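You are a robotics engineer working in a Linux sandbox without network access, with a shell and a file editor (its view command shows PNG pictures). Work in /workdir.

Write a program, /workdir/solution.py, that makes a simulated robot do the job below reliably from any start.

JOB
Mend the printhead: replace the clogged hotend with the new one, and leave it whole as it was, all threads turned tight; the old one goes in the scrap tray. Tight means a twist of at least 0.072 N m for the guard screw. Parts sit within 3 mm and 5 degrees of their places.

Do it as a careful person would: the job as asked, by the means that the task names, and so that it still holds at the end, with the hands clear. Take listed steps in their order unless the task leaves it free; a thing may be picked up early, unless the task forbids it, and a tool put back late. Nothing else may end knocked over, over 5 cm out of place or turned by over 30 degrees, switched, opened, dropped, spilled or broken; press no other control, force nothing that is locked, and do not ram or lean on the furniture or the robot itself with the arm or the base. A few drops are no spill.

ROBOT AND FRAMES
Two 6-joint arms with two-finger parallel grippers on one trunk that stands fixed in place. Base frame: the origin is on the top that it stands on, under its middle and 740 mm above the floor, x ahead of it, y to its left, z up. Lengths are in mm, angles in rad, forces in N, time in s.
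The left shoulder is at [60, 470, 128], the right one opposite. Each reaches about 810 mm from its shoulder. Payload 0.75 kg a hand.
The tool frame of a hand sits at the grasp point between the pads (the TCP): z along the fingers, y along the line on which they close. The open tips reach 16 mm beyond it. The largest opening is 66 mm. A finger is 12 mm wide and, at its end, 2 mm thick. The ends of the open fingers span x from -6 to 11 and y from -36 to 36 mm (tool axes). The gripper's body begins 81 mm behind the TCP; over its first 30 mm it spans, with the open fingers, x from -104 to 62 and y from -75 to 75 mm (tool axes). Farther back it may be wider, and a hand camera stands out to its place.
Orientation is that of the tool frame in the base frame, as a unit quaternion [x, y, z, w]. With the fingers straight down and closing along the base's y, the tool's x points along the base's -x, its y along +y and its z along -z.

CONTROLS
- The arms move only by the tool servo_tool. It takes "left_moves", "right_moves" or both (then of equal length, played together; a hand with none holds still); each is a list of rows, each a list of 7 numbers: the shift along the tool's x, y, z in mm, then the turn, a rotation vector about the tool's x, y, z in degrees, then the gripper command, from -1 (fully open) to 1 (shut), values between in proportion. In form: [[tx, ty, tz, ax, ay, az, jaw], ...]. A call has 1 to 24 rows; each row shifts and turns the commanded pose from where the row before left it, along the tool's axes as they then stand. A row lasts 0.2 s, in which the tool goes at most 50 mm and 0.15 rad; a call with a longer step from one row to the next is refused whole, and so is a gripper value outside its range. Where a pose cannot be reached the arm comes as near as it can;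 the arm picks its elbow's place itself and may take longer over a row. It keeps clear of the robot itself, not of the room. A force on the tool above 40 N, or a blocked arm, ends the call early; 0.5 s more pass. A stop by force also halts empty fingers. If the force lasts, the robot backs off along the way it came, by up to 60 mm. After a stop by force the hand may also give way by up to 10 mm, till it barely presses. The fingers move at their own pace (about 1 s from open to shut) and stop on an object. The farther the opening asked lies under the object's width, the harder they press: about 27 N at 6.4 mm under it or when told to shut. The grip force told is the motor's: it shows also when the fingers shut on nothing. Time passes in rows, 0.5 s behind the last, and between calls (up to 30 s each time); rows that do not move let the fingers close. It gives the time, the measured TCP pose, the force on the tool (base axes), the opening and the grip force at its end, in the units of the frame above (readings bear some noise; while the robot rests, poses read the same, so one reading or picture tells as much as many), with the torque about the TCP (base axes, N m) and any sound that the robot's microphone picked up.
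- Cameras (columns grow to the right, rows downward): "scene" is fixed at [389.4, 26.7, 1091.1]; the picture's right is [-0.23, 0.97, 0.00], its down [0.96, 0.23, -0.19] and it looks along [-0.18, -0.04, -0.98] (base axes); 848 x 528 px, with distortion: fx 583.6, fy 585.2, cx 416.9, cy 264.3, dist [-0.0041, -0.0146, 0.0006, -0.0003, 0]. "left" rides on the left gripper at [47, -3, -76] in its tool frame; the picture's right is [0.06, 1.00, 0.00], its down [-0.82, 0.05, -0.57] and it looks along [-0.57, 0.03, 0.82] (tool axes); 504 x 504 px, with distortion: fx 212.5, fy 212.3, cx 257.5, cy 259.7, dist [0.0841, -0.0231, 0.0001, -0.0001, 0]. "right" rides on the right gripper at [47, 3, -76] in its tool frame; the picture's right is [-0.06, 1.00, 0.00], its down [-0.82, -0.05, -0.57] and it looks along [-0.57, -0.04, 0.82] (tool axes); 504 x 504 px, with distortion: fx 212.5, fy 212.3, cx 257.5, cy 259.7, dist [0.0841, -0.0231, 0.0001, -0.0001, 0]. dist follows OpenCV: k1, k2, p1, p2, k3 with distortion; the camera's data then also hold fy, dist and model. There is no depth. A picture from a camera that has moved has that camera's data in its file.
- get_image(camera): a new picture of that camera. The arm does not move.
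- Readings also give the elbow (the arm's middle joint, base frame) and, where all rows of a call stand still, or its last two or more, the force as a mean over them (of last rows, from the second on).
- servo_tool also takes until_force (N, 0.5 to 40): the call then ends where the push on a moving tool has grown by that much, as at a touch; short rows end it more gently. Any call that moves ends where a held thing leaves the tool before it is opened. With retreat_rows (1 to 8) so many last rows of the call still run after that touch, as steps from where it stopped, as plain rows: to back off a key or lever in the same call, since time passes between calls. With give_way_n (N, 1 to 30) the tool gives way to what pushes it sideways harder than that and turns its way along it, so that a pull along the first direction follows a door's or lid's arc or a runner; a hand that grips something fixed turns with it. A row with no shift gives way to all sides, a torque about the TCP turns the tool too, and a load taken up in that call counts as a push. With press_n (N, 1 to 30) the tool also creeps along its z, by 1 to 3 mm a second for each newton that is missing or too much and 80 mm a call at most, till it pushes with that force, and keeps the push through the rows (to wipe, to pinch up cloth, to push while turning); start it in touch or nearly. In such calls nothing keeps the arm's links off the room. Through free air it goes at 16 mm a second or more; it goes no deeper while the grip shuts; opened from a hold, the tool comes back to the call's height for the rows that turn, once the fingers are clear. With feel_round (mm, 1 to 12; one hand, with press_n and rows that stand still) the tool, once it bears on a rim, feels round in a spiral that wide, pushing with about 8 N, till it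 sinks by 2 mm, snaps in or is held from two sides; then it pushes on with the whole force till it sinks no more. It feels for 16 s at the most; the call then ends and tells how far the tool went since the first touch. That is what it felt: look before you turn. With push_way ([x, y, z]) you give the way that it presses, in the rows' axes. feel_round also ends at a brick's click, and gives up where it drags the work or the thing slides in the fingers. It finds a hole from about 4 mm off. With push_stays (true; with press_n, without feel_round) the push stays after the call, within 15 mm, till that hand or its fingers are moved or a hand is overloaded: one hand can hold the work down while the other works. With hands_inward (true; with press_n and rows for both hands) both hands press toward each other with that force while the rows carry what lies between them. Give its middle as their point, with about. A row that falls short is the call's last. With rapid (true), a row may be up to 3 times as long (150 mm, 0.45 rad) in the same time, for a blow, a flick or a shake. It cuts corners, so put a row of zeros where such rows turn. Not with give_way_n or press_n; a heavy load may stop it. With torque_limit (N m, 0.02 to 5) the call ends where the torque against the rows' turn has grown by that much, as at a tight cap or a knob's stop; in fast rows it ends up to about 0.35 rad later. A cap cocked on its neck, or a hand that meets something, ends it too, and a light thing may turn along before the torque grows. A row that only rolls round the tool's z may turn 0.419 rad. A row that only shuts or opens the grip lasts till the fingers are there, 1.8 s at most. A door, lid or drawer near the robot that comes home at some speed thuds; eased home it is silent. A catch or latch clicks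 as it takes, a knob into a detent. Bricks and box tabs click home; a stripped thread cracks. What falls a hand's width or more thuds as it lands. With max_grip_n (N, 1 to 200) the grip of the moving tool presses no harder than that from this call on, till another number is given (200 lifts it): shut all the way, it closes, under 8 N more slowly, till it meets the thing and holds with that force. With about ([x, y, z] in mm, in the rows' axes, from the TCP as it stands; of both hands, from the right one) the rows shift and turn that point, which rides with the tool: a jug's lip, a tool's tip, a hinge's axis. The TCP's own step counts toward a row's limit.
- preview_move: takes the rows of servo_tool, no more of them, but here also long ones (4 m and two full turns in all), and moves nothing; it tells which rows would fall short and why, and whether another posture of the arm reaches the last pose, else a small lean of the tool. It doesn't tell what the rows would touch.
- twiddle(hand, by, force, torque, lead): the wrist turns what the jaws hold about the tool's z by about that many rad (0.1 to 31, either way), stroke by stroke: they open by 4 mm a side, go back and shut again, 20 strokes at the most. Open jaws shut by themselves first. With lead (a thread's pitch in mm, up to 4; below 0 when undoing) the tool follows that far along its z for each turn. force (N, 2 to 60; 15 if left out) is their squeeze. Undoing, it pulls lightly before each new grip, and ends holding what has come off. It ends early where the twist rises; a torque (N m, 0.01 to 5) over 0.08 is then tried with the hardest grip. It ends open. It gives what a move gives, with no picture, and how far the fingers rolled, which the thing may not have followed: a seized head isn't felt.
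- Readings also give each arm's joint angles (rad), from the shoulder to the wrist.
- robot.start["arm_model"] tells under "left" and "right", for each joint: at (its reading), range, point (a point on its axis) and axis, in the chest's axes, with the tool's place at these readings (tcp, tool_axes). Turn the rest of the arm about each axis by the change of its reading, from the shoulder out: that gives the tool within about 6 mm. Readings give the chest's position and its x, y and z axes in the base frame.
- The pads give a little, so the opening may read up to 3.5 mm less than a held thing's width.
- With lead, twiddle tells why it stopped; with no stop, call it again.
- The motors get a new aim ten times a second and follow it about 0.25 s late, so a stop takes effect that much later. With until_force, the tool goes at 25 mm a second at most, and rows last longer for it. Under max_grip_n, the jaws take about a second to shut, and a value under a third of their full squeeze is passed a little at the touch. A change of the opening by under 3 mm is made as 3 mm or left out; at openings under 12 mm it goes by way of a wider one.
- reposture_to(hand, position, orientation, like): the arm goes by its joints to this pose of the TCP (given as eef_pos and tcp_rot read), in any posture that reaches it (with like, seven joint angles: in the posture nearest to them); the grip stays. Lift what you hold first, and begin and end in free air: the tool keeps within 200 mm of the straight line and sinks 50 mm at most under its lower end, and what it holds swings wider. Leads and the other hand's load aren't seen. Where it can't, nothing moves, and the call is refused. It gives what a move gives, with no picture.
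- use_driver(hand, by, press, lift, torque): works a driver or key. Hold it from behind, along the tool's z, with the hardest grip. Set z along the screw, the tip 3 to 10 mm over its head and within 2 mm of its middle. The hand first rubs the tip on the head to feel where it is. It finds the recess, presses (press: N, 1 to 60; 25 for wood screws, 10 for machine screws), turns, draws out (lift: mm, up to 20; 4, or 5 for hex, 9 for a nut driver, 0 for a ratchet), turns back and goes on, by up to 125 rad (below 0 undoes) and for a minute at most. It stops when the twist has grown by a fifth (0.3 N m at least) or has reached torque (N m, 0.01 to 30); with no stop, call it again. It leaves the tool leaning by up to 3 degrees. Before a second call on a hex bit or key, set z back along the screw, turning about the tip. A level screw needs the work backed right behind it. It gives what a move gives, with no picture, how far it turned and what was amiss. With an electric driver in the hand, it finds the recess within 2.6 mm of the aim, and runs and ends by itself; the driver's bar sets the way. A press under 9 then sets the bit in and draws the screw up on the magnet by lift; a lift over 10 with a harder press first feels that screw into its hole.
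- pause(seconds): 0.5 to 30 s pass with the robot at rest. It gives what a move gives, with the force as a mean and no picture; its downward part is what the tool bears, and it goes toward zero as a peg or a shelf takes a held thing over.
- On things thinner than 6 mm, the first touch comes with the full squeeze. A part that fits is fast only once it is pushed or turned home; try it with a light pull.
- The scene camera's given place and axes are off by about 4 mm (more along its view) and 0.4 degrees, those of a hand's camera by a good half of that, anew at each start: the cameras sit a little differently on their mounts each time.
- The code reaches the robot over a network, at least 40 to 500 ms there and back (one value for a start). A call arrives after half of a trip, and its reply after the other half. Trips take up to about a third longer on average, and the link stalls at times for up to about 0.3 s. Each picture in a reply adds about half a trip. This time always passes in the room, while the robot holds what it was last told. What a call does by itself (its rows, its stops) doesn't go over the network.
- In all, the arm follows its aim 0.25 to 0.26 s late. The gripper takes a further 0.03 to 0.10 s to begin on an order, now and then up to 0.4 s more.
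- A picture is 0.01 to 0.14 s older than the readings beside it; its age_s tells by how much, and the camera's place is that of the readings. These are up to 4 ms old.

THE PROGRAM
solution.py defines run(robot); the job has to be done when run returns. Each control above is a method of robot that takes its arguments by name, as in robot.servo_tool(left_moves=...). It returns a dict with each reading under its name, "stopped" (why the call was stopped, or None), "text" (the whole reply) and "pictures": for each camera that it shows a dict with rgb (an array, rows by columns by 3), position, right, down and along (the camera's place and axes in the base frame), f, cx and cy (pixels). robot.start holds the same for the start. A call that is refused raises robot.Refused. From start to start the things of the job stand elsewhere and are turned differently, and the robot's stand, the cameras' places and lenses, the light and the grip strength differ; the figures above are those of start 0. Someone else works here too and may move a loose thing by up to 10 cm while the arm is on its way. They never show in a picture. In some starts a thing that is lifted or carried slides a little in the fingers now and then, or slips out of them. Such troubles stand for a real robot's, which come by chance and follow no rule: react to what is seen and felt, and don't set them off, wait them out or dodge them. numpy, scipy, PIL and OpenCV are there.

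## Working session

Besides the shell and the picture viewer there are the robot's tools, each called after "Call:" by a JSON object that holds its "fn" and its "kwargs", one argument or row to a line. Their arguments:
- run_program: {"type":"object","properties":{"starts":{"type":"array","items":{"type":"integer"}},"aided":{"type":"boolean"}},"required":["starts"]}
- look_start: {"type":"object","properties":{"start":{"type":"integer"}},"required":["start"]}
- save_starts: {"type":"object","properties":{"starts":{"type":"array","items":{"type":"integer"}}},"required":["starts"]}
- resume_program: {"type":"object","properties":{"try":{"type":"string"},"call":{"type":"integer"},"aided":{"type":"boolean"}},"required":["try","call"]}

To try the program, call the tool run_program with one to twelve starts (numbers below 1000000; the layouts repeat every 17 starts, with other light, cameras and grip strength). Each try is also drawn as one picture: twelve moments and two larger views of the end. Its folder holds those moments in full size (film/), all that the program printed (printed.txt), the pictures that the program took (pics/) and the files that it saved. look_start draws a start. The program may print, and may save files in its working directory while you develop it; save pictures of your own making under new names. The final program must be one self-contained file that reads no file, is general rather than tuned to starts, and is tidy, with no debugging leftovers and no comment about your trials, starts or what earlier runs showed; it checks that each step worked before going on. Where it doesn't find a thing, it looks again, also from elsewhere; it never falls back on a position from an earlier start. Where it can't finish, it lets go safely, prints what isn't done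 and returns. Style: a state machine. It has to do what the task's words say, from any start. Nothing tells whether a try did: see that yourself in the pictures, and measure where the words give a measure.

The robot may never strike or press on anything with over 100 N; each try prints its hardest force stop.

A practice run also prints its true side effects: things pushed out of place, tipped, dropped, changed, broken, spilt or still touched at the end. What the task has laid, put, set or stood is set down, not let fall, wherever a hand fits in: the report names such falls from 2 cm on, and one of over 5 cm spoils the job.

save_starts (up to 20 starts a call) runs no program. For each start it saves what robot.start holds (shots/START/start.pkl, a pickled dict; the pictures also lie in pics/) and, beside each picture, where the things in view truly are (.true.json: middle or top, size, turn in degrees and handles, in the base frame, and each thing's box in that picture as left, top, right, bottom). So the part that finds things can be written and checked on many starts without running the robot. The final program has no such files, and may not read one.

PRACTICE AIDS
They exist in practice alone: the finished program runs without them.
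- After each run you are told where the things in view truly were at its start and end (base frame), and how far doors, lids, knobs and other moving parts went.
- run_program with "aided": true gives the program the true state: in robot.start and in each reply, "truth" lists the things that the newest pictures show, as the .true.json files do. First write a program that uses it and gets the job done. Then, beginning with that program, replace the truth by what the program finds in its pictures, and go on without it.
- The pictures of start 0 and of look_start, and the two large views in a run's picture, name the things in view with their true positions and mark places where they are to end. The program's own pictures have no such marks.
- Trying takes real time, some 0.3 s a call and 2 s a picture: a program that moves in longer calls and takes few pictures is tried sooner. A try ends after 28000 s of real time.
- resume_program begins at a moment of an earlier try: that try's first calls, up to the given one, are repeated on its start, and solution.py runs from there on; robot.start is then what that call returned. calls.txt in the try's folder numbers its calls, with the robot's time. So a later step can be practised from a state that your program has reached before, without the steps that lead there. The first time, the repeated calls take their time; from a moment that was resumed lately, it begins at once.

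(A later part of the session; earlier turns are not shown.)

```bash
cd /workdir; wc -l src/*.py /tmp/src_080/*.py; ls dev
```

```text
    98 src/10_geometry.py
   346 src/20_vision.py
   181 src/30_shapes.py
   319 src/40_arm.py
   380 src/50_bench.py
   973 src/60_job.py
    98 /tmp/src_080/10_geometry.py
   345 /tmp/src_080/20_vision.py
   167 /tmp/src_080/30_shapes.py
   319 /tmp/src_080/40_arm.py
   340 /tmp/src_080/50_bench.py
   972 /tmp/src_080/60_job.py
  4538 total
ba0.py
ba_f.py
base0.py
crop.py
cutp.py
dbg.py
dims.py
dry.py
drym.py
e1.py
e10.py
e11.py
e12.py
e13.py
e14.py
e15.py
e16.py
e17.py
e18.py
e19.py
e2.py
e20.py
e21.py
e22.py
e23.py
e24.py
e25.py
e26.py
e27.py
e28.py
e29.py
e3.py
e30.py
e31.py
e32.py
e33.py
e34.py
e35.py
e36.py
e37.py
e38.py
e39.py
e4.py
e40.py
e41.py
e42.py
e43.py
e44.py
e45.py
e5.py
e6.py
e7.py
e8.py
e9.py
ed.py
f_hot.py
harness.py
hs.py
ik.py
kin.py
lay.py
lg.py
mk.sh
old
plot.py
reobs.py
scal.py
slide.py
sn.py
srch.py
st.sh
sv.py
tp.py
tr.sh
vis0.py
why.py
x.py
```

```bash
cd /workdir; cat src/50_bench.py
```

```text
# --------------------------------------------------------------------------- the bench: what is where

MARGIN, OWN_MARGIN = 22.0, 13.0
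ON_TABLE = (3, 3, 1.5, 0.01, 0.01, 0.05)
SPOTTED = (8, 8, 2, 0.01, 0.01, 0.12)
IN_HAND = (1.5, 1.5, 1.5, 0.03, 0.03, 0.03)


def apart(these, those):
    """The least gap between two sets of balls."""
    return (np.linalg.norm(these[:, None, :3] - those[:, :3], axis=2) - these[:, 3:] - those[:, 3]).min()


class Thing:
    """A thing, where it is (in the base frame, or on a hand or another thing) and how well that is known.

    lies are its poses at rest on the table but for place and yaw, the upright one first. guises are
    (shape, change of pose) pairs that differ too little to be told apart from afar.
    """

    def __init__(self, name, shape, rest=0.0):
        self.name, self.shape = name, shape
        self.lies, self.guises = [shift(*-shape.mark[:2], rest)], []
        self.on = self.place = None
        self.fallen = self.unproven = False
        self.grip_play = np.ones(6)
        self.loosen(ON_TABLE)

    @property
    def pose(self):
        return self.place if self.on is None else self.on.pose @ self.place

    @property
    def middle(self):
        return apply(self.pose, self.shape.mark)

    @property
    def vague(self):
        """Whether the thing has not been seen from close by where it now is."""
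        return self.place is None or self.doubt[0, 0] > 5 ** 2

    @property
    def toppled(self):
        return self.on is None and self.place is not None and self.place[2, 2] < 0.8

    def grounded(self, frame):
        """The pose at rest on the table that is nearest to frame."""
        lie = max(self.lies, key=lambda lie: lie[2, :3] @ frame[2, :3])
        return level(frame @ inverse(lie), 0) @ lie

    def put(self, frame, on=None, doubt=ON_TABLE):
        self.on, self.place = on, frame if on is None else inverse(on.pose) @ frame
        self.loosen(doubt)

    def loosen(self, doubt):
        """Sets how far the pose may be off, along and about the thing's axes; alike for all if it is toppled."""
        doubt = np.repeat(np.reshape(doubt, (2, 3)).max(1), 3) if self.toppled else doubt
        self.doubt = np.diag(np.square(doubt, dtype=float))

    def widen(self, doubt):
        known = self.doubt
        self.loosen(doubt)
        self.doubt += known

    def rides(self, *carriers):
        return self in carriers or self.on in carriers or (isinstance(self.on, Thing) and self.on.rides(*carriers))


class Room:
    """A map, made from pictures, of how far each spot lies from anything but bare table."""

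    CORNER, STEP = np.array([-200.0, -480.0]), 4.0

    def __init__(self, pictures):
        xs, ys = (np.arange(low, high, self.STEP) for low, high in zip(self.CORNER, (500, 480)))
        cells = grid(xs, ys, [0.0]).reshape(len(xs), len(ys), 3)
        central = (np.abs(cells[..., 0] - 120) < 170) & (np.abs(cells[..., 1]) < 350)
        bare = np.zeros(central.shape, bool)
        for picture in pictures:
            shown = picture.shows(cells) & (apply(inverse(picture.camera), cells)[..., 2] > 30)
            colour = sample(picture.log, picture.pixels(cells)) @ np.transpose([PALE, GREEN, BRIGHT])
            off = np.abs(colour - np.median(colour[shown & central], axis=0))
            bare |= shown & (off < (0.17, 0.07, 0.6)).all(2)
        self.map = cv2.distanceTransform(np.uint8(np.pad(bare[1:-1, 1:-1], 1)), cv2.DIST_L2, 5) * self.STEP

    def __call__(self, points):
        return sample(self.map, ((points[:, :2] - self.CORNER) / self.STEP)[:, ::-1])


class Route:
    """Plans an arm's way between two sets of joint angles. gap(q) tells how much room there is at each."""

    def __init__(self, arm, start, goal, gap):
        self.arm, self.start, self.goal, self.gap = arm, start, goal, gap
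        self.ends = [(arm.forward(q), gap(q)) for q in (start, goal)]

    def steps(self, a, b):
        way = norm(self.arm.forward(a)[:3, 3] - self.arm.forward(b)[:3, 3])
        count = int(max(way / 28, np.abs(b - a)[:5].max() / 0.09, abs(b - a)[5] / 0.12)) + 1
        return list(np.linspace(a, b, count + 1)[1:]) if np.abs(b - a).max() > 1e-4 else []

    def clear(self, q, margin):
        """Whether there is that margin at q; near the ends of the way, about as much as there will do."""
        place = self.arm.forward(q)[:3, 3]
        return self.gap(q) > min(margin, *(gap + margin / 90 * norm(place - tool[:3, 3]) for tool, gap in self.ends)) - 3

    def raised(self, tool, height, inward):
        """Joint angles for a tool pose lifted to a height, and drawn toward the shoulder as far as it needs."""
        pull = unit(np.r_[self.arm.shoulder[:2] - tool[:2, 3], 0])
        places = (shift(*(pull * way + Z * (height - tool[2, 3]))) @ tool for way in range(inward, inward + 200, 20))
        return self.arm.joints(next(filter(self.arm.reaches, places), tool))

    def over_the_top(self, margin):
        """The straight way, or the lowest one that goes up, across and down."""
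        top = max(tool[2, 3] for tool, _ in self.ends)
        for rise, inward in ((None, 0), (0, 0), (30, 0), (70, 0), (30, 90), (130, 0), (130, 90), (200, 0), (200, 120)):
            corners = [self.raised(tool, top + rise, inward) for tool, _ in self.ends if rise is not None]
            stops = [self.start, *corners, self.goal]
            path = [q for a, b in zip(stops, stops[1:]) for q in self.steps(a, b)] or [self.goal]
            if all(self.clear(q, margin) for q in path):
                return path

    def roundabout(self, margin):
        """A way found by growing clear ways from both ends till two meet. The hand tilts little more than at the ends."""
        arm, dice, trees = self.arm, np.random.default_rng(0), ([[self.start]], [[self.goal]])
        most_tilt = max(tilt_of(tool) for tool, _ in self.ends) + 0.3

        def fit(q):
            return arm.reaches(arm.forward(q)) and tilt_of(arm.forward(q)) < most_tilt and self.clear(q, margin)

        def nearest(tree, q):
            return min(tree, key=lambda way: norm((way[-1] - q) * (1, 1, 1, 0.4, 0.4, 0.2)))

        for turn in range(400):
            aim = self.start + (self.goal - self.start) * dice.random() + dice.normal(size=6) * (0.3, 0.4, 0.4, 0.1, 0.3, 0.2)
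            way = nearest(trees[turn % 2], aim)
            grown = list(itertools.takewhile(fit, self.steps(way[-1], aim)))
            if grown:
                way = way + grown + grown[-1:]
                trees[turn % 2].append(way)
                other = nearest(trees[1 - turn % 2], way[-1])
                link = self.steps(way[-1], other[-1])
                if all(map(fit, link)):
                    return (way + link + other[::-1])[::1 - 2 * (turn % 2)]

    def plan(self):
        """A list of joint angles that leads from the start to the goal, or None."""
        ways = (find(margin) for margin in (MARGIN, 9) for find in (self.over_the_top, self.roundabout))
        return next(filter(None, ways), None)


class Bench:
    """Keeps track of the things, looks for them, and leads the arms among them."""

    def __init__(self, robot, arms, nest, things):
        self.robot, self.arms, self.nest, self.all = robot, arms, nest, things
        self.scene_change = np.eye(4)

    @property
    def things(self):
        return [thing for thing in self.all if thing.place is not None]

    # ---- looking

    def scene_picture(self):
        picture = Picture(self.robot.get_image(camera="scene")["pictures"]["scene"])
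        picture.camera = self.scene_change @ picture.camera
        return picture

    def observe(self, arm, *subjects, picture=None, hand=(1.2, 0.006)):
        """Fits the subjects, what they carry and, if the printhead is near, the hand's pose to a picture of the hand.

        Gives for each thing the share of its outline that was where the fit has it.
        """
        picture = picture or arm.picture()
        tool, to_camera = arm.pose, inverse(picture.camera)
        near_nest = norm(picture.camera[:3, 3] - self.nest.middle) < 340 and picture.shows(self.nest.pose[None, :3, 3])[0]
        drawn = [thing for thing in self.things if thing.rides(*subjects, *[self.nest] * int(near_nest))
                 and (thing.shape is not SCREW or thing in subjects)]
        roots = {arm: np.diag(np.repeat(hand, 3))} if near_nest else {}
        roots.update({thing: np.linalg.cholesky(thing.doubt + np.diag([0.08] * 3 + [0.001] * 3) ** 2)
                      for thing in drawn if thing is not self.nest})
        slots = {item: slice(6 * k, 6 * k + 6) for k, item in enumerate(roots)}
        hands = {other: other.pose for other in self.arms}

        def change(item, x):
            return from_twist(roots[item] @ x[slots[item]]) if item in roots else np.eye(4)

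        def pose_at(item, x):
            if isinstance(item, Arm):
                return hands[item] @ change(item, x)
            own = item.place @ about(item.shape.mark, change(item, x))
            return own if item.on is None else pose_at(item.on, x) @ own

        def scene(x):
            view = inverse(pose_at(arm, x) @ arm.mount)
            return [(thing.shape, view @ pose_at(thing, x)) for thing in drawn]

        start = np.zeros(6 * len(roots))
        for item, root in roots.items():
            shape, frame = (PRINTHEAD, self.nest.pose) if item is arm else (item.shape, item.pose)
            width = np.linalg.norm(root * np.array([1, 1, 1, 50, 50, 50])[:, None], 2)
            if width > 2.0:
                view = inverse(pose_at(arm, start) @ arm.mount)

                def frame_at(x):
                    if item is arm:
                        return inverse(tool @ from_twist(root @ x) @ arm.mount) @ frame
                    return view @ frame @ about(shape.mark, from_twist(root @ x))

                start[slots[item]] = scatter(picture, shape, frame_at, width)
        blockers = [(thing.shape, to_camera @ thing.pose) for thing in self.things if thing not in drawn]
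        fit = Fit(picture, scene, np.ones(len(start)), (7, 5, 3, 2, 1.5), start, blockers)
        shares = {thing: fit.hits[k] / max(fit.shown[k], 8) for k, thing in enumerate(drawn)}
        if near_nest and shares[self.nest] > 0.45 and fit.hits[drawn.index(self.nest)] > 20:
            arm.sighted(pose_at(arm, fit.x), roots[arm] @ fit.covariance[:6, :6] @ roots[arm].T)
        for thing in drawn:
            if thing in roots and shares[thing] > 0.45:
                thing.place = thing.place @ about(thing.shape.mark, change(thing, fit.x))
                thing.doubt = roots[thing] @ fit.covariance[slots[thing], slots[thing]] @ roots[thing].T
        return shares

    def spot(self, thing, pictures, span=None, shape=None):
        """Searches pictures for a thing on the table, everywhere or within span of its last place.

        A thing that was seen from close by and is still there keeps its pose.
        """
        region = {} if span is None else {"middle": thing.middle[:2], "span": (span, span)}
        blockers = [(MAST, np.eye(4))] + [(other.shape, other.pose) for other in self.things if not other.rides(thing)]
        found = []
        for picture in pictures:
            for lie in thing.lies if thing.fallen else thing.lies[:1]:
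                found += search(picture, shape or thing.shape, lie, blockers=blockers, **region)
            if any(sure > 0.7 - 0.08 * (span is None) for sure, _ in found):
                break

        def merit(pair):
            sure, frame = pair
            if thing.place is None:
                return sure
            way = norm(apply(frame, thing.shape.mark) - thing.middle)
            return sure - 0.03 * norm(turn_of(inverse(thing.pose) @ frame)) - min(way, 150) / 3000

        found = [pair for pair in found if pair[0] > 0.48]
        if found:
            frame = thing.grounded(max(found, key=merit)[1])
            if thing.vague or norm(apply(frame, thing.shape.mark) - thing.middle) > 25:
                thing.put(frame, doubt=SPOTTED)
                thing.unproven = bool(thing.guises)
        return bool(found)

    def lookouts(self):
        """Pictures from the scene camera, then from the free hands at one lookout after the other."""
        yield self.scene_picture()
        for radius, turn in ((230, 0), (330, 0.45), (330, -0.4), (230, 0.9)):
            for arm in self.arms:
                if not self.load(arm) and self.travel(arm, self.perch(arm, radius, turn), must=False):
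                    yield arm.picture()

    def find(self, thing, **options):
        if not self.spot(thing, self.lookouts(), **options):
            raise Trouble(f"the {thing.name} is not to be seen")

    def sight(self, arm, thing, least=0.5):
        """Brings a thing on the table up to date from where the hand is. Tells whether it was about where it should be."""
        picture, before, known = arm.picture(), thing.pose, not thing.vague

        def way():
            return norm(thing.middle - apply(before, thing.shape.mark))

        share = self.observe(arm, thing, picture=picture)[thing]
        if share < 0.7:
            seen = thing.place, thing.doubt
            thing.loosen(SPOTTED)
            found = self.spot(thing, [picture], 140)
            unmoved = found and known and way() < 12
            if not found or unmoved or self.observe(arm, thing, picture=picture)[thing] < max(share + 0.1, 0.55):
                thing.place, thing.doubt = seen
                if share < (0.3 if unmoved else least):
                    thing.loosen(SPOTTED)
                    raise Trouble(f"the {thing.name} is not where it was")
        if thing.unproven and norm(picture.camera[:3, 3] - thing.middle) < 165:
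            self.tell_apart(arm, thing, picture)
        return way() < 8 and norm(turn_of(inverse(before) @ thing.pose)) < 0.12

    def tell_apart(self, arm, thing, picture):
        """Gives a thing that of its guises which fits a picture best, together with what it carries."""
        start, fits = thing.place, []
        for thing.shape, change in thing.guises:
            thing.put(start @ change)
            shares = self.observe(arm, thing, picture=picture)
            fits.append((sum(share for other, share in shares.items() if other.rides(thing)), thing.shape, thing.place, thing.doubt))
        _, thing.shape, thing.place, thing.doubt = max(fits, key=lambda fit: fit[0])
        thing.unproven = False

    def visit(self, thing, **options):
        """Has a close look at a thing on the table, with the nearer of the free hands that get there."""
        for arm in sorted(self.arms, key=lambda arm: norm(arm.shoulder - thing.middle)):
            views = ([arm.facing(thing.middle, turn, tilt, distance)]
                     for distance in (180, 230, 290) for tilt in (10, 30) for turn in (0, 40, -40))
            poses = None if self.load(arm) else self.choose(arm, views, 35, 15, ignore=[arm.other])
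            if poses and self.travel(arm, poses[0], FULL_OPENING, must=False):
                return self.sight(arm, thing, **options)

    # ---- moving among the things

    def load(self, arm):
        return [thing for thing in self.things if thing.rides(arm)]

    def carried(self, arm):
        """Points all over what a hand holds, in the tool's frame."""
        into = inverse(arm.pose)
        return np.vstack([np.zeros((0, 3))] + [apply(into @ thing.pose, thing.shape.points) for thing in self.load(arm)])

    def bulk(self, arm, q, opening=None, carried=None):
        """What a hand holds, the hand and its forearm at joint angles q, as balls."""
        carried = self.carried(arm) if carried is None else carried
        return np.vstack([np.c_[apply(arm.forward(q), carried), np.full(len(carried), 1.0)], arm.balls(q, opening)])

    def clearance(self, arm, ignore=(), opening=None, table=True, laden=True):
        """A function that gives, for joint angles, the least gap between the arm with its load and all else."""
        carried = self.carried(arm) if laden else np.zeros((0, 3))
        obstacles = [(MAST, np.eye(4))] + [(thing.shape, inverse(thing.pose)) for thing in self.things
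                                           if not thing.rides(arm, *ignore)]
        other = arm.other
        other_q = other.joints(other.pose)
        others = np.vstack([other.trunk_balls(other_q)] + [other.balls(other_q)] * (other not in ignore))

        def gap(q):
            balls = self.bulk(arm, q, opening, carried)
            gaps = [(shape.distance(apply(into, balls[:, :3])) - balls[:, 3]).min() for shape, into in obstacles]
            low = balls if table else balls[balls[:, 3] > 20]
            own = apart(balls[:-7], arm.trunk_balls(q)) - OWN_MARGIN
            return min(*gaps, own, apart(balls, others), (low[:, 2] - low[:, 3]).min())

        return gap

    def choose(self, arm, options, good=MARGIN, least=4.0, **settings):
        """Of lists of poses, the first that the arm reaches with a good gap, or else the one with the best gap."""
        gap, best = self.clearance(arm, **settings), (least, None)
        for poses in options:
            if all(arm.reaches(tool) for tool in poses):
                room = min(gap(arm.joints(tool)) for tool in poses)
                if room >= good:
                    return poses
                if room > best[0]:
                    best = room, poses
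        return best[1]

    def perch(self, arm, radius=230, turn=0.0):
        """A pose high over the arm's own side of the table, from which its camera overlooks the middle."""
        heading = arm.heading((200, 0)) - turn * np.sign(arm.heading((200, 0)))
        return leaning((*(arm.shoulder[:2] + radius * np.array([np.cos(heading), np.sin(heading)])), 330), heading, 0)

    def travel(self, arm, target, opening=None, must=True, meet=False):
        """Takes the hand to a true pose by a way that keeps clear of everything.

        Unless the two are to meet, the other hand first goes to its perch if it is in the way.
        """
        other = arm.other
        start, goal = arm.joints(arm.pose), arm.joints(target)

        def between(q):
            return apart(self.bulk(arm, q), self.bulk(other, other.joints(other.pose)))

        perched = norm((other.pose - self.perch(other))[:3, 3]) < 30
        if not meet and not perched and min(map(between, np.linspace(start, goal, 6)[1:])) < MARGIN / 2:
            self.travel(other, self.perch(other), meet=True)
        gap = self.clearance(arm, opening=max(arm.opening, opening or 0))
        free = (meet or between(goal) > 0) and (must or gap(goal) >= 10)
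        path = free and arm.reaches(target) and Route(arm, start, goal, gap).plan()
        if not path:
            if must:
                raise Trouble(f"the {arm.side} hand has no clear way")
            return False
        offsets = np.linspace(arm.joints(arm.read) - start, arm.joints(arm.reading_for(target)) - goal, len(path) + 1)[1:]
        arm.follow(np.array(path) + offsets, opening)
        return True
```

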